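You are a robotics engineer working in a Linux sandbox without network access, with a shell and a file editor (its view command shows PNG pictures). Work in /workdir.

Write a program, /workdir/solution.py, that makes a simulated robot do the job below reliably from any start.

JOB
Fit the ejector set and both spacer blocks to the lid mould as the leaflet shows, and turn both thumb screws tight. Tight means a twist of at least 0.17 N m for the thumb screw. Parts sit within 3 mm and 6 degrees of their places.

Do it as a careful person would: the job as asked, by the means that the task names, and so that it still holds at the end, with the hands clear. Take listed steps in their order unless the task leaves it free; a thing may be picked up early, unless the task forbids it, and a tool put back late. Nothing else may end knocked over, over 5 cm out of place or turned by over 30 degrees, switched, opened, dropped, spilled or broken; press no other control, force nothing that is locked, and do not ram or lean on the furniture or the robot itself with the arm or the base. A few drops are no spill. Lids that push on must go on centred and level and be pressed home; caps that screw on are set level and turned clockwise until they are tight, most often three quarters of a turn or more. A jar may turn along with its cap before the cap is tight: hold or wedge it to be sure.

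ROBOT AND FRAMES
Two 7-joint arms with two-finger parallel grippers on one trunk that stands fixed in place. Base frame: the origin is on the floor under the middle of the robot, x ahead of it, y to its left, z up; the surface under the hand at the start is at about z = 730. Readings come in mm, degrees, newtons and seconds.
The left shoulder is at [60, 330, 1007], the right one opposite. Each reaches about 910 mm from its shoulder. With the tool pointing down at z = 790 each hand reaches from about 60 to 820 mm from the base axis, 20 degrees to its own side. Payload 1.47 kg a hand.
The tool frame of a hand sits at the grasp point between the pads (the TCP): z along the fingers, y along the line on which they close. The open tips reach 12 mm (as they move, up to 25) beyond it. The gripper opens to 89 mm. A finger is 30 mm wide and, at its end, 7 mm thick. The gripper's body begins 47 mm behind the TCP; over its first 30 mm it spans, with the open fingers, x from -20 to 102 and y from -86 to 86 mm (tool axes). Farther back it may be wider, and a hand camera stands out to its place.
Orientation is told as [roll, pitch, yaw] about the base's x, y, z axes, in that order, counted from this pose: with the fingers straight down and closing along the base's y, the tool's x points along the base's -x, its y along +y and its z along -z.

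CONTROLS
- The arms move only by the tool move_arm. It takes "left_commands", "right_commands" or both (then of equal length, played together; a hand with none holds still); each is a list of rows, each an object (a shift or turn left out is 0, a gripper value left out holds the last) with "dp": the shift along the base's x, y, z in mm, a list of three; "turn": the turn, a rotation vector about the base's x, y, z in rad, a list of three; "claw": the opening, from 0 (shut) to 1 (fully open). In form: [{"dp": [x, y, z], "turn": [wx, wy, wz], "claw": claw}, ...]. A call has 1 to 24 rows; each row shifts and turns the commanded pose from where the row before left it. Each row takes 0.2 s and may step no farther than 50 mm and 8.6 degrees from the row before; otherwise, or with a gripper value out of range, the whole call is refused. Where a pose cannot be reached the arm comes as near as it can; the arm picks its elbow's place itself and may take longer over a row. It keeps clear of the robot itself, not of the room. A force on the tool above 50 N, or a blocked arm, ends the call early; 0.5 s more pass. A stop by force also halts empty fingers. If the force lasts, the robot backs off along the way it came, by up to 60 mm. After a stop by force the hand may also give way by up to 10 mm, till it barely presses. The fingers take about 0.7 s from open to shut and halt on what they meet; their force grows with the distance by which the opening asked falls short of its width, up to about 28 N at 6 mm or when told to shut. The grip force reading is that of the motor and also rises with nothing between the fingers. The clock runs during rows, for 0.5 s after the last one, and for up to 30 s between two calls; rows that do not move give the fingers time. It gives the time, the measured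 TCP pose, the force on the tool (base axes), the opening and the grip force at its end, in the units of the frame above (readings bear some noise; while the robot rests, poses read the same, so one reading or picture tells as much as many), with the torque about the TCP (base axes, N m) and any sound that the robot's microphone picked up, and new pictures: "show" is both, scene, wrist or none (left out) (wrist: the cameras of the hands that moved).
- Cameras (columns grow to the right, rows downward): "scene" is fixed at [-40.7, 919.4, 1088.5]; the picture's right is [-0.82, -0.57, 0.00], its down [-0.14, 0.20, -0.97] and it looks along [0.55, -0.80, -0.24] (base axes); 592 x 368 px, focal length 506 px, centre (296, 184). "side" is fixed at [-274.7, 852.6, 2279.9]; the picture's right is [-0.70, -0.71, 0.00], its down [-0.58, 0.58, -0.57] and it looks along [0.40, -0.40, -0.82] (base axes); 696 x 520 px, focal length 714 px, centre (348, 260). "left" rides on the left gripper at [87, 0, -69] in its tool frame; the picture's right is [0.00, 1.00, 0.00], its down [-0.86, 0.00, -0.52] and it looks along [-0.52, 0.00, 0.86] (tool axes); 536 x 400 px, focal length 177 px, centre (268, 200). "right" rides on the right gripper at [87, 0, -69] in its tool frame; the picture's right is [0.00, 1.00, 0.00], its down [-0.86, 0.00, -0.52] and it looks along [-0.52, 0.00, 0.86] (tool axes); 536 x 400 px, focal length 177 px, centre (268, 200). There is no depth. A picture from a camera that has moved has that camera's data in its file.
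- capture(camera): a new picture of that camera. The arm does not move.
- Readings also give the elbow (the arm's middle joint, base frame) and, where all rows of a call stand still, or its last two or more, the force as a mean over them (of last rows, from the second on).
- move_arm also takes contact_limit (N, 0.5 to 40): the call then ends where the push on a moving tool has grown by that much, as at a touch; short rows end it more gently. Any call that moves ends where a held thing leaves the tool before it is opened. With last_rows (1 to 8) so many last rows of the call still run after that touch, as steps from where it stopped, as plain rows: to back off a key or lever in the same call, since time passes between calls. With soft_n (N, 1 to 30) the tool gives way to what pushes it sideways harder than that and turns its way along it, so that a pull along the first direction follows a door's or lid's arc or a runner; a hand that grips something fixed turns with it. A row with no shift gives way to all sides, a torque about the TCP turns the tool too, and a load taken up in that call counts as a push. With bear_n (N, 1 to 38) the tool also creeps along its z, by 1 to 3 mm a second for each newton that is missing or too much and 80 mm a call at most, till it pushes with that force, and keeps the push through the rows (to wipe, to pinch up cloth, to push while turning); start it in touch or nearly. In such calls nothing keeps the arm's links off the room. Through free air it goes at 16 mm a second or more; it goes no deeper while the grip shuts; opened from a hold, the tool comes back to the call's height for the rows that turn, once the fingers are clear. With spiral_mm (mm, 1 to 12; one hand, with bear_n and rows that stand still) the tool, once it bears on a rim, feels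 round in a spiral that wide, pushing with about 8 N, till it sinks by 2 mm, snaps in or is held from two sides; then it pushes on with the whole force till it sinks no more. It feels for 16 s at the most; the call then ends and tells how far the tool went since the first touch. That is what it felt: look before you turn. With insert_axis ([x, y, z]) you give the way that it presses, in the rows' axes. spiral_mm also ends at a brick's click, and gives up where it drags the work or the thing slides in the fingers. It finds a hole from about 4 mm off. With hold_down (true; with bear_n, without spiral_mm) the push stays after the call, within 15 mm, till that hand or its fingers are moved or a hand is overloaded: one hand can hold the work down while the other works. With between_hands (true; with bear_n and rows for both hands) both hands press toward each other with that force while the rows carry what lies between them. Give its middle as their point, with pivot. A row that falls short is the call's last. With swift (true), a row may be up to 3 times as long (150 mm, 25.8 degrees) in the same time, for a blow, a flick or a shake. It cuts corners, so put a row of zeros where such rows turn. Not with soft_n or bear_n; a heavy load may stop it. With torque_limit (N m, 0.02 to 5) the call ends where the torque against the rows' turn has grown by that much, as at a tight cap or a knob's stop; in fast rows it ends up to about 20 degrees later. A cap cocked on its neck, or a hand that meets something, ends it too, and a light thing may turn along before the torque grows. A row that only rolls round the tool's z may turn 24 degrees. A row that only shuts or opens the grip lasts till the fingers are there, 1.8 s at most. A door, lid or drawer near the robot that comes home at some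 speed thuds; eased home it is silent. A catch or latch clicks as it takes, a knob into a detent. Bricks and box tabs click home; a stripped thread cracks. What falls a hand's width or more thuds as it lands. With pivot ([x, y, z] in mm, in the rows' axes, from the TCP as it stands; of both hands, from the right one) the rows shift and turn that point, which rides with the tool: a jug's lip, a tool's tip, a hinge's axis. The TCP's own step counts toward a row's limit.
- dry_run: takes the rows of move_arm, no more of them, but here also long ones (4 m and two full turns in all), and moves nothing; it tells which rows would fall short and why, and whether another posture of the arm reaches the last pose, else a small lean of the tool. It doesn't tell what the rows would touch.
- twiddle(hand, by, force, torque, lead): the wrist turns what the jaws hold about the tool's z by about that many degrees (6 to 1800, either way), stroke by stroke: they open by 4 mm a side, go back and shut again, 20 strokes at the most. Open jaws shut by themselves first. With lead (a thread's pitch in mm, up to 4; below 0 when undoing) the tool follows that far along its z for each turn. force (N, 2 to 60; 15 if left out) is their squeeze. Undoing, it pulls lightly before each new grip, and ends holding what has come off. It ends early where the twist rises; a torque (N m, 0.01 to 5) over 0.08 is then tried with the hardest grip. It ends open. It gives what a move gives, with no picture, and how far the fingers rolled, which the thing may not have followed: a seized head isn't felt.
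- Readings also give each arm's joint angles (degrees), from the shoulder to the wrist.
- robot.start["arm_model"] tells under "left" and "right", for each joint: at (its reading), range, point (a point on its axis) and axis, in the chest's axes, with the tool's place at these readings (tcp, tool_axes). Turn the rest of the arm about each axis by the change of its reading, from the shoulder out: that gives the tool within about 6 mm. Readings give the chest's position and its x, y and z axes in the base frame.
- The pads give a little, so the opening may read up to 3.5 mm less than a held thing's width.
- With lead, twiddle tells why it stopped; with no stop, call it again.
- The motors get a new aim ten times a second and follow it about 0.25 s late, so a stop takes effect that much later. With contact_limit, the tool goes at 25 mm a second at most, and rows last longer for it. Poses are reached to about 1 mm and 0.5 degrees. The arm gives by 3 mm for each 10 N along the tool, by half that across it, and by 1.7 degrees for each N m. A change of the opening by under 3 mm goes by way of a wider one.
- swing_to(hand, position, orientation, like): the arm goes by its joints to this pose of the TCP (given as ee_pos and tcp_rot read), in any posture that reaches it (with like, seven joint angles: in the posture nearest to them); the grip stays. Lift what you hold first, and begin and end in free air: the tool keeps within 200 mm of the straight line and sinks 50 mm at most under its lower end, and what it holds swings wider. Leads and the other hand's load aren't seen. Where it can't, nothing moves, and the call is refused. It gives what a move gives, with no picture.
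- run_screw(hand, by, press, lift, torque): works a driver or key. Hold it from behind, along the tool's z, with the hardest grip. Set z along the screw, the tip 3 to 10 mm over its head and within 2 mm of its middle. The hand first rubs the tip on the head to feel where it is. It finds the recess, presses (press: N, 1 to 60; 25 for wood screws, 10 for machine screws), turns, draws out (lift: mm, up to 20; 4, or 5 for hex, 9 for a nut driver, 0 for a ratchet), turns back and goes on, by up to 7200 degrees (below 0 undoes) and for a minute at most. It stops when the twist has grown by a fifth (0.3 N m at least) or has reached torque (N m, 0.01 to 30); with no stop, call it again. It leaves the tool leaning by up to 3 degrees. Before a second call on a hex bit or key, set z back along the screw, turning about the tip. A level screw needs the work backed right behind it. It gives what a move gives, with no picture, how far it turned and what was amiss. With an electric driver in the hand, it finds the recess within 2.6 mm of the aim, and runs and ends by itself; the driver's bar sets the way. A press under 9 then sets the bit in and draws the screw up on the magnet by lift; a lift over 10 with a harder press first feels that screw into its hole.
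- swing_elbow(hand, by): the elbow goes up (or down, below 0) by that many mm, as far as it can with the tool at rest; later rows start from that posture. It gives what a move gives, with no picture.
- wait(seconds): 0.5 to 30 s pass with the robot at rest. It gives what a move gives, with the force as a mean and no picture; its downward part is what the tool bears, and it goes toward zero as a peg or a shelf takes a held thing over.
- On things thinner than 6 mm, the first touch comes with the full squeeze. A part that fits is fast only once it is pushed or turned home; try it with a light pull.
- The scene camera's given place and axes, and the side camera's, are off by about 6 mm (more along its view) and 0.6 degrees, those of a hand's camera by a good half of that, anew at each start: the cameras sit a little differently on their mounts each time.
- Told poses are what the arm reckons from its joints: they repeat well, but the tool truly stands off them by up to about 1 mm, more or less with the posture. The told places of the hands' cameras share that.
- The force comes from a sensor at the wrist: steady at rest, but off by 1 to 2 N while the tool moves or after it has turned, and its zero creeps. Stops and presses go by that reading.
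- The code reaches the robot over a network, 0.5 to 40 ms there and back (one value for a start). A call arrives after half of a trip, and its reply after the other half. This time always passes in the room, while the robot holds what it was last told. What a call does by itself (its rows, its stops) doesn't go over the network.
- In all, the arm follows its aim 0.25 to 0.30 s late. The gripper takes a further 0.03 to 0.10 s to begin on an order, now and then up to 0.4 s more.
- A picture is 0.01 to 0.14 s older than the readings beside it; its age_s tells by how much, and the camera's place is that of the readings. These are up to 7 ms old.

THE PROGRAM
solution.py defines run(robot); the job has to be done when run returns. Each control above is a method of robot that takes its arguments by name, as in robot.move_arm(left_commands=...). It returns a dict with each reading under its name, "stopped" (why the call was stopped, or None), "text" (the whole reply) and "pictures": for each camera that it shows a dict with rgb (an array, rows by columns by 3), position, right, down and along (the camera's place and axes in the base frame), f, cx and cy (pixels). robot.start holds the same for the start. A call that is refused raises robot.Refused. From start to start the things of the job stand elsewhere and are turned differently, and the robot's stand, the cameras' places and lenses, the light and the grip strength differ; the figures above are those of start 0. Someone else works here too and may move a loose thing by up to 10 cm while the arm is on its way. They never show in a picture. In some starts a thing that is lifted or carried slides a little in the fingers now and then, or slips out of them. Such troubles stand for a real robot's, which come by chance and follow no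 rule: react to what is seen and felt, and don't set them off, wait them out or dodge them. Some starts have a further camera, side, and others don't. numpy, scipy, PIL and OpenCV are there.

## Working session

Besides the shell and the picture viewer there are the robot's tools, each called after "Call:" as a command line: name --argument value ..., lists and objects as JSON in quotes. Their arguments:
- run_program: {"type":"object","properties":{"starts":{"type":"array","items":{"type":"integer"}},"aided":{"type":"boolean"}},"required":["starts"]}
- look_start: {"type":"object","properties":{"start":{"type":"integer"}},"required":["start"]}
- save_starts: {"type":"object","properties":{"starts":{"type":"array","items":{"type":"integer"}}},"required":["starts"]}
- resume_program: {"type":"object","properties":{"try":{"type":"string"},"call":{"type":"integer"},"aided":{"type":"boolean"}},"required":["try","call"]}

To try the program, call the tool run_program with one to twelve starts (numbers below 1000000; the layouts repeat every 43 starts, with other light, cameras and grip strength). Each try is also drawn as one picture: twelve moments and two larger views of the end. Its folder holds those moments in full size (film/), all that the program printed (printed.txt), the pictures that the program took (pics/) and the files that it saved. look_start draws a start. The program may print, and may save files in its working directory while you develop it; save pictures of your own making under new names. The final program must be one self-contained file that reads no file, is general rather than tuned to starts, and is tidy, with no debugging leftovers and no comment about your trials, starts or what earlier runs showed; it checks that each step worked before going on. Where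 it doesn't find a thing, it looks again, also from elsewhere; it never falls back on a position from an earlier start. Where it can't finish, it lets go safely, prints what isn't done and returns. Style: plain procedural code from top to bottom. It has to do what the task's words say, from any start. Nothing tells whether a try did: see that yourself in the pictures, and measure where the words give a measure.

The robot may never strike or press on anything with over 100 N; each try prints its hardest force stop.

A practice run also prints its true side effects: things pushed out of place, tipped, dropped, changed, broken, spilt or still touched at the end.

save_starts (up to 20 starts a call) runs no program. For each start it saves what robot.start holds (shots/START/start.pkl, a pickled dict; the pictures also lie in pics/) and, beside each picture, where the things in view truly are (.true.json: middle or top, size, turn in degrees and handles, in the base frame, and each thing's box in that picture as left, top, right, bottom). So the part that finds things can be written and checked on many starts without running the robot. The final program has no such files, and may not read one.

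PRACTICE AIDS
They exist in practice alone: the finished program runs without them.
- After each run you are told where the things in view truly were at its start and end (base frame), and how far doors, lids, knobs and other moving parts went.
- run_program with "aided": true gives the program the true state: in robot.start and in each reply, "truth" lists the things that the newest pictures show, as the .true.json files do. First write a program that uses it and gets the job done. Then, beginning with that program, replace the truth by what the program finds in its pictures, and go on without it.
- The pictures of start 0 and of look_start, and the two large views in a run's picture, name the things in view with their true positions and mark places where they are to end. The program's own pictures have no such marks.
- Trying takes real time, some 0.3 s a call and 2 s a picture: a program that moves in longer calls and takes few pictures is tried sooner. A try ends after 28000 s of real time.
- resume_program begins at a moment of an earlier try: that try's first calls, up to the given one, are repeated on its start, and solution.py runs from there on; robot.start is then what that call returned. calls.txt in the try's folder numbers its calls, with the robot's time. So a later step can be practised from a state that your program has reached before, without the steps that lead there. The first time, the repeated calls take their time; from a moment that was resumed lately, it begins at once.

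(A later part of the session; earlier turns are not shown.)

```bash
cd /workdir && cat src/00_head.py src/10_geometry.py src/15_shapes.py
```

```text
"""Fits the ejector set and both spacer blocks to the lid mould, in the leaflet's order.

Lengths are in mm and angles in degrees. Poses are 4 x 4 matrices in the base frame unless named
otherwise. The mould's frame lies in the middle of its foot, x away from the robot and y along it.
A part's frame lies in the middle of its underside, as the part stands when it is fitted.
"""

import functools
import itertools

import cv2
import numpy as np
from scipy import ndimage
from scipy.optimize import least_squares
from scipy.spatial.transform import Rotation

# ---------------------------------------------------------------- the robot

UP = np.array([0.0, 0.0, 1.0])
POINTING_DOWN = np.diag([-1.0, 1.0, -1.0])
HANDS = ("left", "right")
SHOULDER = {"left": np.array([60.0, 330.0, 1007.0]), "right": np.array([60.0, -330.0, 1007.0])}
WRIST_BEHIND_TCP = 247.0
WRIST_REACH = (215.0, 714.0)
FULL_OPENING = 89.0
HALF_FINGER = 15.0
RELEASE_ROOM = 9.0

# ---------------------------------------------------------------- the kit

TABLE_Z = 730.0
BOARD_THICKNESS = 12.0
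MOULD_TOP = 52.0
PILLAR_SPOTS = [(0, 78), (0, -78)]
PIN_SPOTS = [(26, -48), (26, 48), (-26, -48), (-26, 48)]
SCREW_SPOTS = [(0, 38), (0, -38)]
SPACER_SPOTS = [(62, 0), (-62, 0)]
DOWEL_SPOTS = [(0, 70), (0, -70)]
MOULD_HOLES = [(*spot, 6.3) for spot in PILLAR_SPOTS] + [(*spot, 3.5) for spot in PIN_SPOTS]

# Solids are (round or not, x, y, half size in x, half size in y, lowest z, highest z).
FIXTURES = [
    (False, 100, 0, 345, 590, -50, -BOARD_THICKNESS),                       # table
    (False, -40, 0, 170, 440, -BOARD_THICKNESS, 0),                         # board
    (False, 125, 0, 5, 440, 0, 24),                                         # its rail
    (False, 0, 0, 75, 115, 0, MOULD_TOP),                                   # mould
    (False, -155, 270, 13, 89, 0, 22),                                      # rack of the pins
    (False, -155, -270, 13, 98, 0, 22),                                     # rack of pillars and screws
    *[(False, 50, y, 35, 5, 0, 9) for y in (-333, -207, 207, 333)],         # battens under the plates
    *[(True, x, y, 4, 4, MOULD_TOP, 65) for x, _ in SPACER_SPOTS for _, y in DOWEL_SPOTS],
]
LEAFLET = [(False, 260 + 18 * step, 0, 100, 300, -12, 18 + 30 * step) for step in range(9)]

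PLATE_RIM = [(37, 33), (37, 92), (34, 95), (-34, 95), (-37, 92), (-37, 33), (-22, 27.5), (-22, -27.5),
             (-37, -33), (-37, -92), (-34, -95), (34, -95), (37, -92), (37, -33), (22, -27.5), (22, 27.5)]
PLATE_SOLIDS = [(False, 0, 63, 37, 32, 0, 10), (False, 0, -63, 37, 32, 0, 10), (False, 0, 0, 22, 31, 0, 10)]
PLATE_HOLES = [(*spot, 6.4) for spot in PILLAR_SPOTS] + [(*spot, 3.2) for spot in SCREW_SPOTS]

# In the leaflet's order.
# stores: where the kit keeps such parts.  spots, level: where they belong.
# travel: the way down from first meeting their counterpart.  mates: their points that must line up.
# holds: for fitting, best first, as (height on the part, width there, reach of the finger tips past it).
# other holds: further ones, for getting them out of a tight spot.
# drops: heights over their place from which they may slide home by themselves.
# rests: turns about their y in which they come to lie.  ups: axes that may point up when set aside.
PARTS = {
    "guide pillar": {
        "solids": [(True, 0, 0, 4.5, 4.5, 0, 3), (True, 0, 0, 6, 6, 3, 67), (True, 0, 0, 4.5, 4.5, 67, 70)],
        "rings": [(4.5, 0), (4.5, 70)], "holes": [], "height": 70, "either end up": True,
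        "stores": [(-155, -192, 0), (-155, -242, 0)], "spots": PILLAR_SPOTS, "level": 30, "travel": 22,
        "mates": [(0, 0)], "holds": [(57, 12, 13), (61, 12, 9)], "other holds": [(35, 12, 8)],
        "drops": [0, 6], "rests": [90, 90, 90, 0], "ups": "x"},
    "spring sleeve": {
        "solids": [(True, 0, 0, 12.5, 12.5, 0, 20)],
        "rings": [(12.25, 0.5), (12.1, 20)], "holes": [(0, 0, 6.6)], "height": 20, "either end up": True,
        "stores": [], "spots": PILLAR_SPOTS, "level": 52, "travel": 48,
        "mates": [(0, 0)], "holds": [(11.5, 25, 8.5), (14, 25, 6)], "other holds": [],
        "drops": [0, 6, 12, 20, 28], "rests": [0, 90], "ups": "zx"},
    "pin plate": {
        "solids": PLATE_SOLIDS, "rim": PLATE_RIM,
        "holes": PLATE_HOLES + [(*spot, 5.4) for spot in PIN_SPOTS], "height": 10, "either end up": False,
        "stores": [(50, 270, 9)], "spots": [(0, 0)], "level": 72, "travel": 28,
        "mates": PILLAR_SPOTS, "holds": [(5, 44, 11), (5, 44, 7), (5.7, 44, 4.2)], "other holds": [],
        "drops": [0], "rests": [0], "ups": "z"},
    "ejector pin": {
        "solids": [(True, 0, 0, 2.5, 2.5, 0, 68), (True, 0, 0, 5, 5, 68, 72)],
        "rings": [(2, 0), (5, 68), (4.7, 72)], "holes": [], "height": 72, "either end up": False,
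        "stores": [(-155, y, 0) for y in (201, 247, 293, 339)], "spots": PIN_SPOTS, "level": 10, "travel": 68,
        "mates": [(0, 0)], "holds": [(70, 10, 14)], "other holds": [(48, 5, 8), (22, 5, 8)],
        "drops": [22, 30, 38], "rests": [88, 88, 88, 88, 0, 180], "ups": "x"},
    "back plate": {
        "solids": PLATE_SOLIDS, "rim": PLATE_RIM,
        "holes": PLATE_HOLES, "height": 10, "either end up": False,
        "stores": [(50, -270, 9)], "spots": [(0, 0)], "level": 82, "travel": 18,
        "mates": PILLAR_SPOTS, "holds": [(5, 44, 9), (5.7, 44, 4.2)], "other holds": [],
        "drops": [0, 6], "rests": [0], "ups": "z"},
    "thumb screw": {
        "solids": [(True, 0, 0, 2.5, 2.5, 0, 15), (True, 0, 0, 5.5, 5.5, 15, 25), (True, 0, 0, 12.3, 12.3, 25, 38)],
        "rings": [(2, 0), (5.5, 15), (12.3, 25), (12, 38)], "holes": [], "height": 38, "either end up": False,
        "stores": [(-155, -294, 7), (-155, -348, 7)], "spots": SCREW_SPOTS, "level": 81, "travel": 11,
        "mates": [(0, 0)], "holds": [(31.5, 25, 10.5)], "other holds": [(18, 11, 8)],
        "drops": [0], "rests": [90, 90, 68, 68, 0, 180], "ups": "x"},
    "spacer block": {
        "solids": [(False, 0, 0, 11, 95, 0, 48)], "rim": [(11, 95), (-11, 95), (-11, -95), (11, -95)],
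        "holes": [(*spot, 4.6) for spot in DOWEL_SPOTS], "height": 48, "either end up": True,
        "stores": [], "spots": SPACER_SPOTS, "level": 52, "travel": 13,
        "mates": DOWEL_SPOTS, "holds": [(35, 22, 13), (39, 22, 9)], "other holds": [],
        "drops": [0], "rests": [0, 90], "ups": "zyx"},
}
SCREW_SEAT = 77.0
SCREW_LEAD = 1.0
SCREW_TORQUE = 0.25

# ---------------------------------------------------------------- looking for parts

TABLE_AREA = np.array([[-245, -540], [118, 540]])
SURVEYS = [[(-180, 110, 0), (-170, 360, 0), (5, 370, 0), (5, 130, 0)],
           [(-90, 0, 60), (-200, 200, 60), (-110, 420, 40), (60, 280, 70), (60, 220, -70), (-90, 300, -70)]]
SURE_MATCH = 0.5

STATE = {}


class Trouble(Exception):
    """A step did not work out and may be tried again."""


class Impossible(Exception):
    """The job cannot be finished."""


# ---------------------------------------------------------------- geometry

def unit(vector):
    vector = np.asarray(vector, float)
    return vector / np.maximum(np.linalg.norm(vector, axis=-1, keepdims=True), 1e-9)


def turn_about(axis, degrees):
    return Rotation.from_rotvec(unit(axis) * np.radians(degrees)).as_matrix()


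def turn_between(a, b):
    """The shortest turn from one direction to another, as a rotation vector."""
    normal = np.cross(a, b)
    return unit(normal) * np.arctan2(np.linalg.norm(normal), np.dot(a, b))


def frame(place=(0, 0, 0), axes=np.eye(3)):
    pose = np.eye(4)
    pose[:3, :3], pose[:3, 3] = axes, place
    return pose


def inverse(pose):
    return frame(-pose[:3, 3] @ pose[:3, :3], pose[:3, :3].T)


def apply(pose, points):
    return np.asarray(points, float) @ pose[:3, :3].T + pose[:3, 3]


def moved(pose, way):
    return frame(pose[:3, 3] + way, pose[:3, :3])


def at_height(pose, z):
    return moved(pose, UP * (z - pose[2, 3]))


def nudged(pose, change):
    """The pose after a shift (mm) and a turn (degrees), both in its own axes."""
    return pose @ frame(change[:3], Rotation.from_rotvec(change[3:6], degrees=True).as_matrix())


def pose_gap(a, b):
    turn = Rotation.from_matrix(a[:3, :3].T @ b[:3, :3]).magnitude()
    return np.linalg.norm(a[:3, 3] - b[:3, 3]), np.degrees(turn)


def heading_of(vector):
    return np.degrees(np.arctan2(vector[1], vector[0]))


# ---------------------------------------------------------------- shapes

def solid_distance(solid, points):
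    """Distance from points to a solid, below 0 inside it."""
    round_solid, x, y, half_x, half_y, low, high = solid
    offset = points - [x, y, (low + high) / 2]
    beyond = np.abs(offset) - [half_x, half_y, (high - low) / 2]
    if round_solid:
        beyond = np.stack([np.hypot(offset[..., 0], offset[..., 1]) - half_x, beyond[..., 2]], -1)
    return np.linalg.norm(np.maximum(beyond, 0), axis=-1) + np.minimum(beyond.max(-1), 0)


def distance_to(bodies, points, limit=25.0):
    """Distance, up to a limit, from points to the nearest of some (pose, solids)."""
    distance, columns = np.full(len(points), limit), points.T.copy()
    corners = np.array(list(itertools.product(*zip(columns.min(1), columns.max(1)))))
    for pose, solids in bodies:
        back, sizes = inverse(pose), np.array(solids)
        low = np.column_stack([sizes[:, 1:3] - sizes[:, 3:5], sizes[:, 5]]) - limit
        high = np.column_stack([sizes[:, 1:3] + sizes[:, 3:5], sizes[:, 6]]) + limit
        bounds = apply(back, corners)
        close = np.flatnonzero(((bounds.max(0) > low) & (bounds.min(0) < high)).all(1))
        local = back[:3, :3] @ columns + back[:3, 3:] if len(close) else None
        for i in close:
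            near = np.flatnonzero(((local > low[i, :, None]) & (local < high[i, :, None])).all(0))
            distance[near] = np.minimum(distance[near], solid_distance(solids[i], local[:, near].T))
    return distance


def surroundings(without=None):
    """The fixtures and all parts whose place is known, but for one, as (pose, solids)."""
    return [(STATE["mould"], FIXTURES)] + [(part["pose"], PARTS[part["kind"]]["solids"]) for part in STATE["parts"]
                                           if part is not without and part["pose"] is not None]


def skin(solids, spacing):
    """Points all over the surfaces of some solids."""
    clouds = []
    for round_solid, x, y, half_x, half_y, low, high in solids:
        half = np.array([half_x, half_y, (high - low) / 2])
        cube = np.stack(np.meshgrid(*[np.linspace(-1, 1, int(2 * h / spacing) + 2) for h in half]), -1).reshape(-1, 3)
        cube = cube[np.abs(cube).max(1) == 1]
        if round_solid:
            cube[:, :2] = unit(cube[:, :2]) * np.abs(cube[:, :2]).max(1, keepdims=True)
        clouds.append(cube * half + [x, y, (low + high) / 2])
    return np.concatenate(clouds)


def cells_of(places):
    """Row and column in a height map for some x and y."""
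    return (places - np.float32(STATE["mould"][:2, 3] - [400, 700])) / 2


def height_map(bodies, drop=5.0):
    """The height of the highest of some bodies round the mould, in cells of 2 mm; beside the table it drops."""
    points = grid(frame(STATE["mould"][:3, 3]), 400, 700, 2.0)
    heights = np.full(points.shape[:2], STATE["mould"][2, 3] - BOARD_THICKNESS - drop, np.float32)
    for pose, solids in bodies:
        for solid in solids:
            cloud = apply(pose, skin([(False, *solid[1:])], 5000.0) if pose[2, 2] > 0.999 else skin([solid], 1.4))
            cells = np.clip(np.round(cells_of(cloud[:, :2])).astype(int), 0, np.array(heights.shape) - 1)
            if pose[2, 2] > 0.999:
                window = tuple(map(slice, cells.min(0), cells.max(0) + 1))
                inside = solid_distance(solid, apply(inverse(pose), points[window]) * [1, 1, 0] + UP * (solid[6] - 1.5)) < -1
                np.maximum(heights[window], pose[2, 3] + solid[6], out=heights[window], where=inside)
            else:
                np.maximum.at(heights, tuple(cells.T), cloud[:, 2])
    return heights


def height_under(heights, places):
    return sample(heights, cells_of(places)[..., ::-1], float(heights.min()), cv2.INTER_NEAREST)


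def finger_reach(opening):
    """How far the finger tips stand out beyond the TCP; they swing on links of 55 mm."""
    return np.sqrt(55.0 ** 2 - (opening / 2 - 8.9) ** 2) - 30.0


def gripper_solids(opening):
    tip = finger_reach(opening)
    solids = [(False, 0, 0, 20, 50, -77, -47), (False, 84, 0, 18, 24, -95, -47),
              (False, 55, 0, 25, 12, -130, -80), (False, 0, 0, 40, 62, -130, -77), (True, 0, 0, 48, 48, -230, -130)]
    for side in (1, -1):
        for thickness, half_width, start, end in ((7.5, HALF_FINGER, 0, 20), (15, HALF_FINGER, 20, 44), (38, 18, 44, 100)):
            solids.append((False, 0, side * (opening + thickness) / 2, half_width, thickness / 2, tip - end, tip - start))
    return solids


@functools.cache
def gripper_skin(opening):
    return skin(gripper_solids(opening), 6.0)


@functools.cache
def part_skin(kind):
    return skin(PARTS[kind]["solids"], 6.0)


def clearance(tool, opening, bodies):
    """The least distance, up to 12 mm, between a gripper and the leaflet or some bodies."""
    for every in (17, 1):
        gap = distance_to(bodies + [(STATE["mould"], LEAFLET)], apply(tool, gripper_skin(opening)[::every]), 12.0).min()
        if gap < 0:
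            break
    return gap


def is_round(kind):
    return "rim" not in PARTS[kind]


def middle_of(kind, pose):
    return apply(pose, UP * PARTS[kind]["height"] / 2)


def first_hit(bodies, eye, points, margin=0.0):
    """At which share of the way from an eye to each point some bodies, grown by a margin, begin."""
    share = np.full(len(points), 1e3)
    for pose, solids in bodies:
        start = apply(inverse(pose), eye)
        way = (apply(inverse(pose), points) - start + 1e-7).T.copy()
        for round_solid, x, y, half_x, half_y, low, high in solids:
            offset = (start - [x, y, (low + high) / 2])[:, None]
            half = np.array([[half_x], [half_y], [(high - low) / 2]]) + margin
            middle, span = -offset / way, half / np.abs(way)
            enter, leave = (middle - span).max(0), (middle + span).min(0)
            if round_solid:
                scale = (way[:2] ** 2).sum(0)
                nearest = -(offset[:2] * way[:2]).sum(0) / scale
                chord = np.sqrt(np.maximum(nearest ** 2 - ((offset[:2] ** 2).sum() - half[0] ** 2) / scale, 0))
                enter, leave = np.maximum(enter, nearest - chord), np.minimum(leave, nearest + chord)
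            share = np.where(np.maximum(enter, 0) < leave, np.minimum(share, enter), share)
    return share


def straight_edge(start, end, faces, spacing, most=500):
    """Short pieces of an edge: rows of middle, course and the normals of the two faces that meet there."""
    start, end = np.array(start, float), np.array(end, float)
    count = min(int(np.linalg.norm(end - start) / spacing) + 1, most)
    shares = (np.arange(count)[:, None] + 0.5) / count
    return np.stack(np.broadcast_arrays(start + shares * (end - start), (end - start) / count, *faces), 1)


def round_edge(x, y, z, radius, faces_up, is_hole=False, spacing=1.3):
    angles = np.linspace(0, 2 * np.pi, int(2 * np.pi * radius / spacing), endpoint=False)
    spokes = np.stack([np.cos(angles), np.sin(angles), 0 * angles], 1)
    face = UP if faces_up else -UP
    return np.stack(np.broadcast_arrays([x, y, z] + radius * spokes, spacing * np.cross(UP, spokes),
                                        face, face if is_hole else spokes), 1)


def prism_edges(rim, low, high, spacing, most=500):
    corners = np.array([[x, y, 0.0] for x, y in rim])
    outward = unit(np.cross(corners - np.roll(corners, 1, 0), UP))
    edges = []
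    for i, corner in enumerate(corners):
        for z, face in ((low, -UP), (high, UP)):
            edges.append(straight_edge(corners[i - 1] + z * UP, corner + z * UP, (face, outward[i]), spacing, most))
        if high - low > 20:
            edges.append(straight_edge(corners[i - 1] + low * UP, corners[i - 1] + high * UP, outward[[i - 1, i]], 4.0))
    return edges


@functools.cache
def edges_of(kind):
    """All edges of a part; the flanks of a round one are those seen from its x side."""
    shape = PARTS[kind]
    edges = [round_edge(x, y, z, radius, z > 0, True) for x, y, radius in shape["holes"] for z in (0, shape["height"])]
    if not is_round(kind):
        return np.concatenate(edges + prism_edges(shape["rim"], 0, shape["height"], 2.5, 24))
    edges += [round_edge(0, 0, z, radius, z == shape["height"]) for radius, z in shape["rings"]]
    for _, _, _, radius, _, low, high in shape["solids"]:
        edges += [straight_edge((0, y, low), (0, y, high), [(1, 0, 0)] * 2, 2.0) for y in (radius, -radius)]
    return np.concatenate(edges)


@functools.cache
def fixture_edges():
    edges = [round_edge(x, y, MOULD_TOP, radius, True) for x, y, radius in MOULD_HOLES]
    for round_solid, x, y, a, b, low, high in FIXTURES[1:]:
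        if not round_solid:
            edges += prism_edges([(x + a, y + b), (x - a, y + b), (x - a, y - b), (x + a, y - b)], low, high, 4.0)
    return np.concatenate(edges)


def facing(kind, poses, eye):
    """Turns about a part's own z that bring its edges into the form in which an eye sees them."""
    turns = np.tile(np.eye(3), (len(poses), 1, 1))
    if is_round(kind):
        x, y = unit(np.einsum("nji,nj->ni", poses[:, :3, :2], eye - poses[:, :3, 3]) + 1e-6).T
        turns[:, :2, :2] = np.moveaxis([[x, -y], [y, x]], 2, 0)
    return turns


def outline(kind, pose, eye, others=()):
    """The middles and the courses of the pieces of a part's edges that an eye can see."""
    edges = edges_of(kind) @ facing(kind, pose[None], eye)[0].T
    edges = edges[first_hit([(pose, PARTS[kind]["solids"])], eye, apply(pose, edges[:, 0]), -0.25) > 1]
    edges = edges[first_hit(others, eye, apply(pose, edges[:, 0]), -1.5) > 1]
    return edges[:, 0], edges[:, 1]
```

```bash
cd /workdir && cat src/20_motion.py src/30_pictures.py src/35_fitting.py
```

```text
# ---------------------------------------------------------------- moving the arms

def order(name, **arguments):
    """Calls a control of the robot and keeps its readings."""
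    reply = getattr(STATE["robot"], name)(**arguments)
    if "left_ee_pos" in reply:
        STATE["reading"] = reply
    return reply


def reading(hand, name):
    return np.array(STATE["reading"][f"{hand}_{name}"], float)


def tool_pose(hand):
    """The pose read, less the small offset by which this arm disagrees with the other."""
    axes = Rotation.from_euler("xyz", reading(hand, "tcp_rot"), degrees=True).as_matrix()
    return STATE["offset"][hand] @ frame(reading(hand, "ee_pos"), axes @ POINTING_DOWN)


def tool_axes(yaw, lean=0.0):
    """Fingers down and turned by yaw; a lean over 0 lifts the camera's side."""
    return turn_about(UP, yaw) @ turn_about([0, 1, 0], lean) @ POINTING_DOWN


def bearing(hand, place):
    return np.degrees(np.arctan2(place[1] - SHOULDER[hand][1], place[0] - SHOULDER[hand][0]))


def yaw_and_tilt(hand, pose):
    """The tool's yaw, within the one turn that the wrist allows there, and its tilt vector."""
    tilt = turn_between(-UP, pose[:3, 2])
    level = Rotation.from_rotvec(-tilt).apply(pose[:3, 0])
    start = bearing(hand, pose[:3, 3])
    return start + (np.degrees(np.arctan2(-level[1], -level[0])) - start) % 360, tilt


def poses_between(hand, start, end, step=40.0, angle=7.5):
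    (yaw0, tilt0), (yaw1, tilt1) = yaw_and_tilt(hand, start), yaw_and_tilt(hand, end)
    if abs(yaw1 - yaw0) > 345:
        yaw1 -= 360 * np.sign(yaw1 - yaw0)
    turn = abs(yaw1 - yaw0) + np.degrees(np.linalg.norm(tilt1 - tilt0))
    way = end[:3, 3] - start[:3, 3]
    count = int(np.ceil(max(np.linalg.norm(way) / step, turn / angle, 1)))
    return [frame(start[:3, 3] + way * share,
                  Rotation.from_rotvec(tilt0 + (tilt1 - tilt0) * share).as_matrix()
                  @ tool_axes(yaw0 + (yaw1 - yaw0) * share))
            for share in np.arange(1, count + 1) / count]


def rows_through(hand, goals, step=40.0, angle=7.5):
    poses = [tool_pose(hand)]
    for goal in goals:
        poses += poses_between(hand, poses[-1], goal, step, angle)
    return [{"dp": (b[:3, 3] - a[:3, 3]).tolist(),
             "turn": Rotation.from_matrix(b[:3, :3] @ a[:3, :3].T).as_rotvec().tolist()}
            for a, b in zip(poses, poses[1:])]


def play(hand, rows, **options):
    """Runs any number of rows. Returns why they were stopped, or None."""
    for first in range(0, len(rows), 24):
        reply = order("move_arm", **{f"{hand}_commands": rows[first:first + 24]}, **options)
        part = STATE["held"][hand]
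        if part is not None and ("left the tool" in reply["text"] or reading(hand, "width") < 0.4 * part["width"]):
            STATE["held"][hand] = None
            lose(part, tool_pose(hand)[:3, 3])
            raise Trouble(f"the {part['kind']} left the fingers")
        if reply["stopped"]:
            return reply["stopped"]
    return None


def lose(part, near):
    """Notes that a part has to be looked for."""
    part.update({"pose": None, "near": near, "spot": None})


def still(count):
    return [{"dp": [0.0, 0.0, 0.0]} for _ in range(count)]


def go(hand, *goals, opening=None, step=40.0, **options):
    """Goes through some poses. Returns why it was stopped, or None."""
    for first in range(0, len(goals), 16):
        rows = rows_through(hand, goals[first:first + 16], step)
        if opening is not None:
            rows[0]["claw"] = float(min(opening / FULL_OPENING, 1.0))
        stopped = play(hand, rows, **options)
        if stopped:
            return stopped
    return None


def shift(hand, way, step=40.0, rest=0, **options):
    count = int(np.ceil(max(np.linalg.norm(way) / step, 1)))
    rows = [{"dp": (np.array(way, float) / count).tolist()} for _ in range(count)]
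    return play(hand, rows + still(rest), **options)


def set_opening(hand, opening):
    play(hand, [{"claw": float(np.clip(opening / FULL_OPENING, 0.0, 1.0))}] + still(2))
    return float(reading(hand, "width"))


def swing(hand, pose):
    """Goes to a pose by the joints, with the elbow up. False if the robot refuses."""
    sign = 1 if hand == "right" else -1
    heading = bearing(hand, pose[:3, 3])
    wrist = 180 + heading - yaw_and_tilt(hand, pose)[0]
    angles = Rotation.from_matrix(pose[:3, :3] @ POINTING_DOWN).as_euler("xyz", degrees=True)
    try:
        order("swing_to", hand=hand, position=pose[:3, 3].tolist(), orientation=angles.tolist(),
              like=[float(sign * heading), 0, 0, 110, 0, 70, float(sign * wrist)])
    except STATE["robot"].Refused:
        return False
    return True


# ---------------------------------------------------------------- pictures

def look(hand):
    """A picture from a hand's camera, with the tool's pose and opening at that moment."""
    reply = order("move_arm", **{f"{hand}_commands": still(2)}, show="wrist")
    return as_view(hand, reply["pictures"][hand])


def as_view(hand, picture):
    return {"hand": hand, "tool": tool_pose(hand), "opening": float(reading(hand, "width")),
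            "rgb": np.asarray(picture["rgb"], np.float32), "f": picture["f"],
            "centre": np.array([picture["cx"], picture["cy"]]) - 0.5}


def camera_pose(view):
    return view["tool"] @ STATE["mount"][view["hand"]]


def project(view, points, camera=None):
    local = apply(inverse(camera_pose(view) if camera is None else camera), points)
    return view["centre"] + view["f"] * local[..., :2] / np.maximum(local[..., 2:], 1.0)


def sample(image, pixels, outside=0.0, how=cv2.INTER_LINEAR):
    """The image's values at a table of pixel positions."""
    pixels = np.clip(pixels, -1e4, 1e4).astype(np.float32)
    return cv2.remap(image, pixels, None, how, borderValue=(outside,) * 3)


def grid(pose, half_x, half_y, cell):
    """A table of points in a pose's x-y plane."""
    x, y = np.meshgrid(np.arange(-half_x, half_x + 1e-6, cell),
                       np.arange(-half_y, half_y + 1e-6, cell), indexing="ij")
    return apply(pose, np.dstack([x, y, 0 * x]))


def find_hole(view, pose, radius, reach=0.0):
    """The middle of a dark round hole near a pose and in its x-y plane, or None."""
    grey = view["rgb"].mean(2)
    if reach:
        cell, border = 0.5, np.ceil(radius + 3)
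        points = grid(pose, reach + border, reach + border, cell)
        disc = np.linalg.norm(grid(frame(), border, border, cell), axis=2) > radius
        match = cv2.matchTemplate(np.log(sample(grey, project(view, points)) + 10),
                                  disc.astype(np.float32), cv2.TM_CCOEFF_NORMED)
        if match.max() < 0.7:
            return None
        row, column = np.array(np.unravel_index(match.argmax(), match.shape)) + len(disc) // 2
        pose = frame(points[row, column], pose[:3, :3])
    angles = np.linspace(0, 2 * np.pi, 48, endpoint=False)
    spokes = np.stack([np.cos(angles), np.sin(angles), 0 * angles], 1)
    steps = np.arange(-2.2, 2.21, 0.1)
    for _ in range(3):
        pixels = project(view, apply(pose, spokes[:, None] * (radius + steps)[:, None]))
        if pixels.min() < 2 or (pixels > np.array(grey.shape[::-1]) - 3).any():
            return None
        slope = np.gradient(sample(grey, pixels, how=cv2.INTER_CUBIC), axis=1)
        slope = ndimage.gaussian_filter1d(slope, 2.0, axis=1)
        weight = np.clip(slope - 0.4 * slope.max(1, keepdims=True), 0, None) + 1e-9
        rim = weight @ steps / weight.sum(1)
        circle = least_squares(lambda x: spokes[:, :2] @ x[:2] + x[2] - rim, np.zeros(3),
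                            loss="cauchy", f_scale=0.15)
        pose, radius = pose @ frame([circle.x[0], circle.x[1], 0]), radius + circle.x[2]
    return pose[:3, 3] if np.percentile(np.abs(circle.fun), 80) < 0.3 else None


# ---------------------------------------------------------------- matching parts to pictures

def free_mask(view):
    """1 where a picture is not covered by the hand that took it."""
    if "free" not in view:
        free = np.zeros(view["rgb"].shape[:2], np.uint8)
        free[2:-2, 2:-2] = 1
        mount = STATE["mount"][view["hand"]]
        for solid in gripper_solids(view["opening"]):
            if solid[1] == 0 and solid[6] > -100:
                corners = project(view, skin([solid], 500.0), mount)
                cv2.fillConvexPoly(free, cv2.convexHull(np.round(corners).astype(np.int32)), 0)
        view["free"] = cv2.erode(free, np.ones((3, 3), np.uint8)).astype(np.float32)
    return view["free"]


def slopes(view):
    """The structure tensor of a picture."""
    if "slopes" not in view:
        shade = np.log(view["rgb"] + 25)
        du, dv = (ndimage.gaussian_filter(shade, (1, 1, 0), along) for along in ((0, 1, 0), (1, 0, 0)))
        view["slopes"] = np.dstack([(du * du).mean(2), (du * dv).mean(2), (dv * dv).mean(2)])
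    return view["slopes"]


def in_picture(view, poses, points, directions):
    """Pixels of pieces of edge, their unit normals, and how well they are in sight, for many poses."""
    world = points @ poses[:, :3, :3].transpose(0, 2, 1) + poses[:, None, :3, 3]
    pixels = project(view, world)
    along = project(view, world + directions @ poses[:, :3, :3].transpose(0, 2, 1)) - pixels
    seen = (sample(free_mask(view), pixels) > 0.99) * np.minimum(np.linalg.norm(along, axis=2) / 1.5, 1)
    return pixels, unit(along)[..., ::-1] * [1, -1], seen


def edge_match(views, kind, poses, others=(), not_along=(0, 0, 0)):
    """How well, from 0 to 1, the pictures show a part's edges at each of some poses close to the first.

    Edges that run along the direction `not_along` are left out.
    """
    poses = np.array(poses)
    total, count = np.zeros(len(poses)), np.zeros(len(poses))
    for view in views:
        points, directions = outline(kind, poses[0], camera_pose(view)[:3, 3], others)
        keep = np.abs(unit(directions) @ poses[0, :3, :3].T @ not_along) < 0.9
        if not keep.any():
            continue
        pixels, normals, seen = in_picture(view, poses, points[keep], directions[keep])
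        uu, uv, vv = np.moveaxis(sample(slopes(view), pixels), 2, 0)
        across = uu * normals[..., 0] ** 2 + 2 * uv * normals[..., 0] * normals[..., 1] + vv * normals[..., 1] ** 2
        strength = np.maximum(np.sqrt(np.abs(across)) - 1.5 * np.sqrt(np.abs(uu + vv - across)), 0)
        total += (strength / (strength + 0.025) * seen).sum(1)
        count += seen.sum(1)
    return total / np.maximum(count, max(0.8 * count.max(), 10))


def nearest_edges(view, pixels, normals, reach):
    """How far along each normal the picture's edge lies, and how clear it is, from 0 to 1."""
    steps = np.arange(-reach - 1.5, reach + 1.6, 0.25)
    lines = pixels[:, None] + normals[:, None] * steps[:, None]
    sideways = normals[:, None, ::-1] * [1, -1]
    colours = np.mean([sample(view["rgb"], lines + side * sideways, how=cv2.INTER_CUBIC) for side in (-0.8, 0, 0.8)], 0)
    slope = np.linalg.norm(ndimage.gaussian_filter1d(colours, 2.0, axis=1, order=1), axis=2) * 4 / np.sqrt(3)
    peaks = (slope >= np.roll(slope, 1, 1)) & (slope > np.roll(slope, -1, 1)) & (np.abs(steps) <= reach)
    contrast = slope / (np.abs(colours.mean(2)) + 25)
    clear = peaks * contrast ** 2 / (contrast ** 2 + 0.05 ** 2)
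    best = np.clip((clear * contrast ** 0.25 * np.exp(-(steps / reach) ** 2)).argmax(1), 1, len(steps) - 2)
    rows = np.arange(len(best))
    before, at, after = (slope[rows, best + step] for step in (-1, 0, 1))
    return steps[best] + 0.125 * (after - before) / np.maximum(2 * at - before - after, 1e-3), clear[rows, best]


def refine(views, kind, start, freedom, others=(), reaches=(3.0, 2.0, 1.5, 1.5), about=None):
    """Draws a part's pose onto the edges in some pictures.

    freedom tells how far it may be off along and about the axes of the pose `about`.
    """
    about = frame(middle_of(kind, start)) if about is None else about
    relative = inverse(about) @ start

    def pose_for(x):
        return nudged(about, x * freedom) @ relative

    def misfit(x, matches):
        pose = pose_for(x)
        gaps = [(((project(view, apply(pose, points)) - pixels) * normals).sum(1), clear)
                for view, points, pixels, normals, clear in matches]
        return np.concatenate([x] + [0.6 * clear * np.sign(gap) * np.sqrt(np.log1p((gap / 0.6) ** 2)) for gap, clear in gaps])

    x = np.zeros(6)
    for reach in reaches:
        matches, pose = [], pose_for(x)
        for view in views:
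            points, directions = outline(kind, pose, camera_pose(view)[:3, 3], others)
            if len(points):
                pixels, normals, seen = (a[0] for a in in_picture(view, pose[None], points, directions))
                gap, clear = nearest_edges(view, pixels, normals, reach)
                matches.append((view, points, pixels + gap[:, None] * normals, normals, clear * seen))
        x = least_squares(misfit, x, args=(matches,), max_nfev=12).x
    return pose_for(x)


def spread(pose, first, second, reach, step):
    """The pose, then copies of it shifted over a disc spanned by two directions."""
    steps = np.arange(-round(reach / step), round(reach / step) + 1) * step
    offsets = sorted(((a, b) for a in steps for b in steps if np.hypot(a, b) <= reach + 1e-6), key=lambda o: np.hypot(*o))
    poses = np.tile(pose, (len(offsets), 1, 1))
    poses[:, :3, 3] += np.array(offsets) @ np.array([first, second], float)
    return poses


def best_shift(views, kind, guesses, reach, step, others=(), plane=((1, 0, 0), (0, 1, 0))):
    """For each guess the shifted copy that matches best, as (match, pose), best first."""
    results = []
    for guess in guesses:
        poses = spread(guess, *plane, reach, step)
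        match = edge_match(views, kind, poses, others)
        results.append((match.max(), poses[match.argmax()]))
    return sorted(results, key=lambda result: -result[0])
```

```bash
cd /workdir && cat src/37_search.py src/40_calibrate.py
```

```text
# ---------------------------------------------------------------- searching pictures for a part that may lie anyhow

def colour_map(view, kind):
    """How much each pixel has the colour of a kind of part, from 0 to 1."""
    red, green, blue = np.moveaxis(np.log(view["rgb"] + 12), 2, 0)
    if kind == "spring sleeve":
        excess = np.minimum(red - green - 0.25, red - 2 * green + blue)
    elif kind == "thumb screw":
        excess = np.minimum(green - blue - 0.3, red - green + 0.3)
    elif kind == "back plate":
        excess = blue - red - 0.1
    elif kind == "ejector pin":
        around = cv2.medianBlur(view["rgb"][..., 1].astype(np.uint8), 31).astype(np.float32)
        excess = np.abs(np.log(around + 12) - green) - 0.15
    elif kind == "spacer block":
        excess = np.minimum(0.45 - (red - blue), 0.55 - 2 * (2 * green - red - blue))
    else:
        excess = 0.55 - np.abs(red - blue)
    return cv2.blur(np.clip(excess / 0.25, 0, 1), (3, 3))


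def new_edges(view, part):
    """A picture's thinned edges as vectors of twice their angle; those of known things count less."""
    uu, uv, vv = np.moveaxis(slopes(view), 2, 0)
    strength, angle = np.sqrt(np.hypot(uu - vv, 2 * uv)), np.arctan2(2 * uv, uu - vv)
    du, dv = (np.int16(1e4 * strength * turn(angle / 2)) for turn in (np.cos, np.sin))
    weight = (cv2.Canny(du, dv, 120, 250, L2gradient=True) > 0) * strength ** 2 / (strength ** 2 + 0.035 ** 2)
    novelty = free_mask(view).copy()
    eye, others = camera_pose(view)[:3, 3], surroundings(part)
    known = [(STATE["mould"], fixture_edges()[:, 0], fixture_edges()[:, 1])]
    known += [(other["pose"], *outline(other["kind"], other["pose"], eye)) for other in STATE["parts"]
              if other is not part and other["pose"] is not None]
    for pose, points, courses in known:
        points, courses = apply(pose, points), courses @ pose[:3, :3].T
        seen = (first_hit(others, eye, points, -0.5) > 1) & (apply(inverse(camera_pose(view)), points)[:, 2] > 20)
        lines = project(view, np.stack([points - courses / 2, points + courses / 2], 1)[seen])
        cv2.polylines(novelty, list(np.round(lines).astype(np.int32)), False, 0.25, 3)
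    weight *= novelty * free_mask(view)
    return np.dstack([-weight * np.cos(angle), -weight * np.sin(angle)])


def known_depth(view, bodies):
    """For each pixel how deep the sight goes before it meets a known body or the hand."""
    height, width = view["rgb"].shape[:2]
    pixels = np.stack(np.meshgrid(np.arange(1.5, width, 4), np.arange(1.5, height, 4)), -1)
    rays = np.dstack([(pixels - view["centre"]) / view["f"], np.ones(pixels.shape[:2])])
    camera = camera_pose(view)
    depth = first_hit(bodies, camera[:3, 3], apply(camera, rays.reshape(-1, 3)), -2.0).reshape(rays.shape[:2])
    return cv2.resize(depth.astype(np.float32), (width, height), interpolation=cv2.INTER_NEAREST) * free_mask(view)


def clues(view, part):
    """For each blur a map of new edges, of the part's colour and of the known depth."""
    edges, rest = new_edges(view, part), [colour_map(view, part["kind"]), known_depth(view, surroundings(part))]
    return {blur: np.dstack([cv2.GaussianBlur(edges, (0, 0), blur) * 2.5 * blur, *rest]) for blur in (4.0, 2.0, 1.0)}


def core_of(kind):
    """A few points well inside the widest piece of a part."""
    _, _, _, half_x, _, low, high = max(PARTS[kind]["solids"], key=lambda solid: solid[3])
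    return np.array([[0, y, (low + high) / 2] for y in ((0.7 * half_x, -0.7 * half_x) if is_round(kind) else (-86, -55, 0, 55, 86))])


def rough_match(views, maps, kind, poses):
    """How well, from 0 to 1, the clues in some pictures fit a part at each of very many poses."""
    edges = edges_of(kind)
    edges = edges[np.linspace(0, len(edges) - 1, 56 if len(poses) > 5000 else 180).astype(int)].astype(np.float32)
    core = core_of(kind)
    found, in_sight, whole = np.zeros((3, len(poses)))
    for view, clue in zip(views, maps):
        camera = camera_pose(view)
        local = inverse(camera) @ poses
        middles = local[:, :3, 3] + local[:, :3, 2] * PARTS[kind]["height"] / 2
        near = np.flatnonzero((np.linalg.norm(middles, axis=1) < 430)
                              & (np.abs(middles[:, :2]) < middles[:, 2:] * view["centre"] / view["f"]).all(1))
        for batch in in_batches(near, 2000):
            axes = (local[batch, :3, :3] @ facing(kind, poses[batch], camera[:3, 3])).astype(np.float32)
            place = local[batch, :3, 3].astype(np.float32)
            eye = -np.einsum("nji,nj->ni", axes, place)
            turned_to = np.any([eye @ edges[:, i].T > (edges[:, 0] * edges[:, i]).sum(1) for i in (2, 3)], 0)
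            x, y, z = (axes[:, i] @ edges[:, 0].T + place[:, i:i + 1] for i in range(3))
            dx, dy, dz = (axes[:, i] @ np.float32(unit(edges[:, 1]).T) for i in range(3))
            u, v = x / np.maximum(z, 1), y / np.maximum(z, 1)
            du, dv = dx - u * dz, dy - v * dz
            size = du * du + dv * dv + 1e-6
            values = sample(clue, np.dstack([u, v]) * np.float32(view["f"]) + np.float32(view["centre"]))
            agreement = (values[..., 0] * (du * du - dv * dv) + values[..., 1] * 2 * du * dv) / size
            weight = turned_to * np.sqrt(np.minimum(size, 1))
            seen = weight * (z < values[..., 3] + 2)
            colour = sample(clue, project(view, core @ axes.transpose(0, 2, 1) + place[:, None], frame()))[..., 2]
            found[batch] += (seen * np.clip(agreement, -0.1, 1)).sum(1) * (0.5 + 0.5 * colour.mean(1))
            in_sight[batch] += 0.8 * seen.sum(1) + 0.2 * weight.sum(1)
            whole[batch] = np.maximum(whole[batch], weight.sum(1))
    return found / (in_sight + 0.5 * whole + 1)


def rests_on(kind, heights, guesses):
    """For guesses of x, y and turns about y, x and z: a part's axes, and how high each of its points holds its middle."""
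    axes = Rotation.from_euler("yxz", guesses[:, 2:], degrees=True).as_matrix()
    x, y, z = (np.float32(axes[:, i]) @ bearing_points(kind).T for i in range(3))
    return axes, height_under(heights, np.dstack([x, y]) + np.float32(guesses[:, None, :2])) - z


@functools.cache
def bearing_points(kind):
    cloud = part_skin(kind) if is_round(kind) else edges_of(kind)[:, 0]
    return np.float32(cloud[np.linspace(0, len(cloud) - 1, 120).astype(int)] - UP * PARTS[kind]["height"] / 2)


def in_batches(rows, size):
    return [rows[first:first + size] for first in range(0, len(rows), size)]


def at_rest(kind, heights, guesses):
    """The poses of a part's middle for some guesses, let down onto a height map."""
    poses = np.tile(np.eye(4), (len(guesses), 1, 1))
    for batch in in_batches(np.arange(len(poses)), 4000):
        poses[batch, :3, :3], holds = rests_on(kind, heights, guesses[batch])
        poses[batch, :3, 3] = np.column_stack([guesses[batch, :2], holds.max(1)])
    return poses


def dropped_anyhow(kind, heights, low, high):
    """500 guesses of a part that has come down between two corners and has tipped as far as it can."""
    random, count = STATE["random"], 500
    rest = random.choice(PARTS[kind]["rests"])
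    guesses = random.uniform([*low, rest, 0, 0], [*high, rest, 0, 360], (count, 5))
    fine, coarse = (np.append(0, np.outer(steps, (1, -1))) for steps in ((2, 4, 6, 9, 13, 18, 25, 35), (7, 14, 24)))
    tips = np.array(list(itertools.product(fine, [0]) if is_round(kind) else itertools.product(coarse, fine)))
    lifts = np.float32(np.tan(np.radians(tips)) * [-1, 1] @ turn_about([0, 1, 0], rest)[:2] @ bearing_points(kind).T)
    holds = rests_on(kind, heights, guesses)[1].T.copy()
    guesses[:, 2:4] += tips[np.argmin([(holds - lift[:, None]).max(0) for lift in lifts], 0)]
    return guesses


def distinct(kind, poses, scores, count, apart):
    """The indices of the best poses that are not alike."""
    axis = poses[:, :3, 2] * max(PARTS[kind]["height"] / 2, 1.5 * apart)
    marks = [poses[:, :3, 3] + poses[:, :3, 2] * PARTS[kind]["height"] / 2,
             axis if not PARTS[kind]["either end up"] else np.abs(axis),
             np.abs(poses[:, :3, 1]) * (0 if is_round(kind) else 90)]
    marks, left, chosen = np.hstack(marks), np.argsort(-scores)[:40 * count], []
    while len(left) and len(chosen) < count:
        chosen.append(left[0])
        left = left[np.linalg.norm(marks[left] - marks[left[0]], axis=1) > apart]
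    return chosen


def rate(views, maps, kind, heights, guesses):
    """The poses for some guesses, their matches, and how likely they are: a tilt needs something to prop it up."""
    poses, rests = at_rest(kind, heights, guesses), np.array(PARTS[kind]["rests"])
    tilted = np.flatnonzero(~np.isin(guesses[:, 2], rests) | (guesses[:, 3] != 0))
    tilts = guesses[tilted] * [0, 0, 1, 1, 0]
    tilts[:, 2] -= rests[np.abs(tilts[:, 2:3] - rests).argmin(1)]
    likely = np.ones(len(poses))
    likely[tilted] = 0.93
    for axis in (2, 3):
        eased = at_rest(kind, heights, guesses[tilted] - np.clip(tilts, -6, 6) * (np.arange(5) == axis))
        likely[tilted[eased[:, 2, 3] < poses[tilted, 2, 3] - 0.7]] = 0.6
    poses = poses @ frame(-UP * PARTS[kind]["height"] / 2)
    return poses, rough_match(views, maps, kind, poses) * likely, likely


def search(part, views, low, high, samples, apart, seats=()):
    """Likely poses of a part with its middle between two corners, or in a seat, as (match, pose), best first."""
    kind, others, random = part["kind"], surroundings(part), STATE["random"]
    maps, heights = [clues(view, part) for view in views], height_map(others)
    maps = {blur: [clue[min(blur, 2) if is_round(kind) else blur] for clue in maps] for blur in (4, 2, 1)}
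    tilts = np.array([0, 0, 2, 0, 0] if is_round(kind) else [0, 0, 1.2, 0.8, 0])
    level = np.array([1, 1, 0, 0, 2 if is_round(kind) else 0.6])
    guesses = np.concatenate([dropped_anyhow(kind, heights, low, high) for _ in range(samples // 500)])
    guesses += random.normal(0, 13, guesses.shape) * tilts * (random.random(guesses.shape) < 0.1)
    poses, scores, likely = rate(views, maps[4], kind, heights, guesses)
    for count, step, blur in ((400, 7, 4), (200, 7, 4), (120, 5, 2), (60, 4, 2), (40, 3, 2), (30, 2, 1), (20, 1.5, 1), (12, 1, 1)):
        guesses = np.repeat(guesses[distinct(kind, poses, scores, count, apart * (1 if count < 50 else 0.6))], 70, 0)
        size = step * random.choice([0.3, 1, 2.5], len(guesses)) * (np.arange(len(guesses)) % 70 > 0)
        guesses += random.normal(0, 1, guesses.shape) * size[:, None] * (level + tilts * (random.random(guesses.shape) < 0.3))
        guesses[:, :2] = np.clip(guesses[:, :2], low, high)
        poses, scores, likely = rate(views, maps[blur], kind, heights, guesses)
        best = scores.reshape(-1, 70).argmax(1) + np.arange(0, len(guesses), 70)
        guesses, poses, scores, likely = guesses[best], poses[best], scores[best], likely[best]

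    def best_of(choices, weight):
        rough = rough_match(views, maps[1], kind, choices)
        choice = choices[rough.argmax()]
        return weight * np.sqrt(max(rough.max(), 0) * edge_match(views, kind, [choice], others)[0]), choice

    results = []
    for i in distinct(kind, poses, scores, 6, apart):
        pose = refine(views, kind, poses[i], np.array([3, 3, 2, 3, 3, 3] if likely[i] < 1 else [3, 3, 0.4, 0.3, 0.3, 3]), others)
        results.append(best_of(np.array([pose, poses[i]]), likely[i]))
    results += [best_of(seat, 1.05) for seat in seats]
    return sorted(results, key=lambda result: -result[0])


# ---------------------------------------------------------------- finding the mould

def hole_map(view, points, radius, cell):
    """How much each point of a table looks like the middle of a dark hole, from 0 to 1."""
    shade = np.log(sample(view["rgb"].mean(2), project(view, points)) + 8)
    shade = ndimage.gaussian_filter(shade, 0.3 * radius / cell)
    reach = (radius + 4) / cell
    around = [np.roll(shade, (round(reach * np.cos(a)), round(reach * np.sin(a))), (0, 1))
              for a in np.arange(8) * np.pi / 4]
    return np.clip((np.min(around, 0) - shade) / 0.6, 0, 1)


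def search_mould(view, guess, half_x, half_y, yaws, cell):
    """The pose near a guess at which the mould's six holes match best, and the match."""
    points = grid(guess @ frame([0, 0, MOULD_TOP]), half_x + 100, half_y + 100, cell)
    maps = {radius: ndimage.gaussian_filter(
                ndimage.maximum_filter(hole_map(view, points, radius, cell), round(7 / cell) | 1), 1)
            for radius in {hole[2] for hole in MOULD_HOLES}}
    best = (0.0, guess)
    for yaw in yaws:
        axes = turn_about(UP, yaw)
        score = np.mean([np.roll(maps[radius], np.round(-axes[:2] @ [x, y, 0] / cell).astype(int), (0, 1))
                         for x, y, radius in MOULD_HOLES], 0)
        if score.max() > best[0]:
            place = points[np.unravel_index(score.argmax(), score.shape)]
            best = (score.max(), frame(place - UP * MOULD_TOP, guess[:3, :3] @ axes))
    return best


def find_mould():
    """The rough pose of the mould's foot, from high above."""
    guess = frame([520, 0, TABLE_Z + BOARD_THICKNESS])
    found = []
    for x, y, z in ((510, 170, 1010), (420, 150, 1010), (600, 150, 1030), (500, 330, 1010)):
        for hand in HANDS:
            pose = frame([x, np.sign(SHOULDER[hand][1]) * y, z], tool_axes(180))
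            if not swing(hand, pose):
                go(hand, pose)
            found.append(search_mould(look(hand), guess, 200, 260, range(-30, 31, 2), 1.5))
        score, pose = max(found, key=lambda result: result[0])
        if score > 0.75:
            break
    if score < 0.55:
        raise Trouble("the lid mould is not in sight")
    return pose


def calibrate(hand):
    """Finds how a hand's camera truly sits, and the mould, by viewing its holes from all round."""
    rough, told = STATE["mould"], STATE["mount"][hand]
    sightings = []
    views = [(180, 0, 60, 105), (180, -20, 62, 90), (180, 22, 25, 75), (90, 0, 30, 70),
             (135, 0, 45, 75), (180, 0, 65, 50), (225, 0, 45, 75), (270, 0, 30, 70)]
    for yaw, lean, ahead, height in views:
        place = turn_about(UP, yaw) @ [ahead, 0, MOULD_TOP + height]
        go(hand, rough @ frame(place, tool_axes(yaw, lean)))
        view = look(hand)
        near = search_mould(view, rough, 15, 15, range(-4, 5), 1.0)[1]
        for x, y, radius in MOULD_HOLES:
            hole = find_hole(view, near @ frame([x, y, MOULD_TOP]), radius, reach=8)
            if hole is not None:
                sightings.append((view, [x, y, MOULD_TOP], project(view, hole)))
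    if len(sightings) < 20:
        raise Trouble("the holes of the mould are not seen well")

    def solution(x):
        return nudged(told, x[:6]), nudged(rough, [x[6], x[7], x[8], 0, 0, x[9]])

    def misfit(x):
        mount, mould = solution(x)
        return np.concatenate([project(view, apply(mould, hole), view["tool"] @ mount) - pixel
                               for view, hole, pixel in sightings])

    result = least_squares(misfit, least_squares(misfit, np.zeros(10)).x, loss="soft_l1", f_scale=0.3)
    dbg("calib", hand, len(sightings), result.x, np.median(np.abs(result.fun)), solution(result.x)[1][:3, 3], heading_of(solution(result.x)[1][:3, 0]))
    if np.median(np.abs(result.fun)) > 0.6:
        raise Trouble("the views of the mould do not agree")
    STATE["mount"][hand], mould = solution(result.x)
    return mould
```

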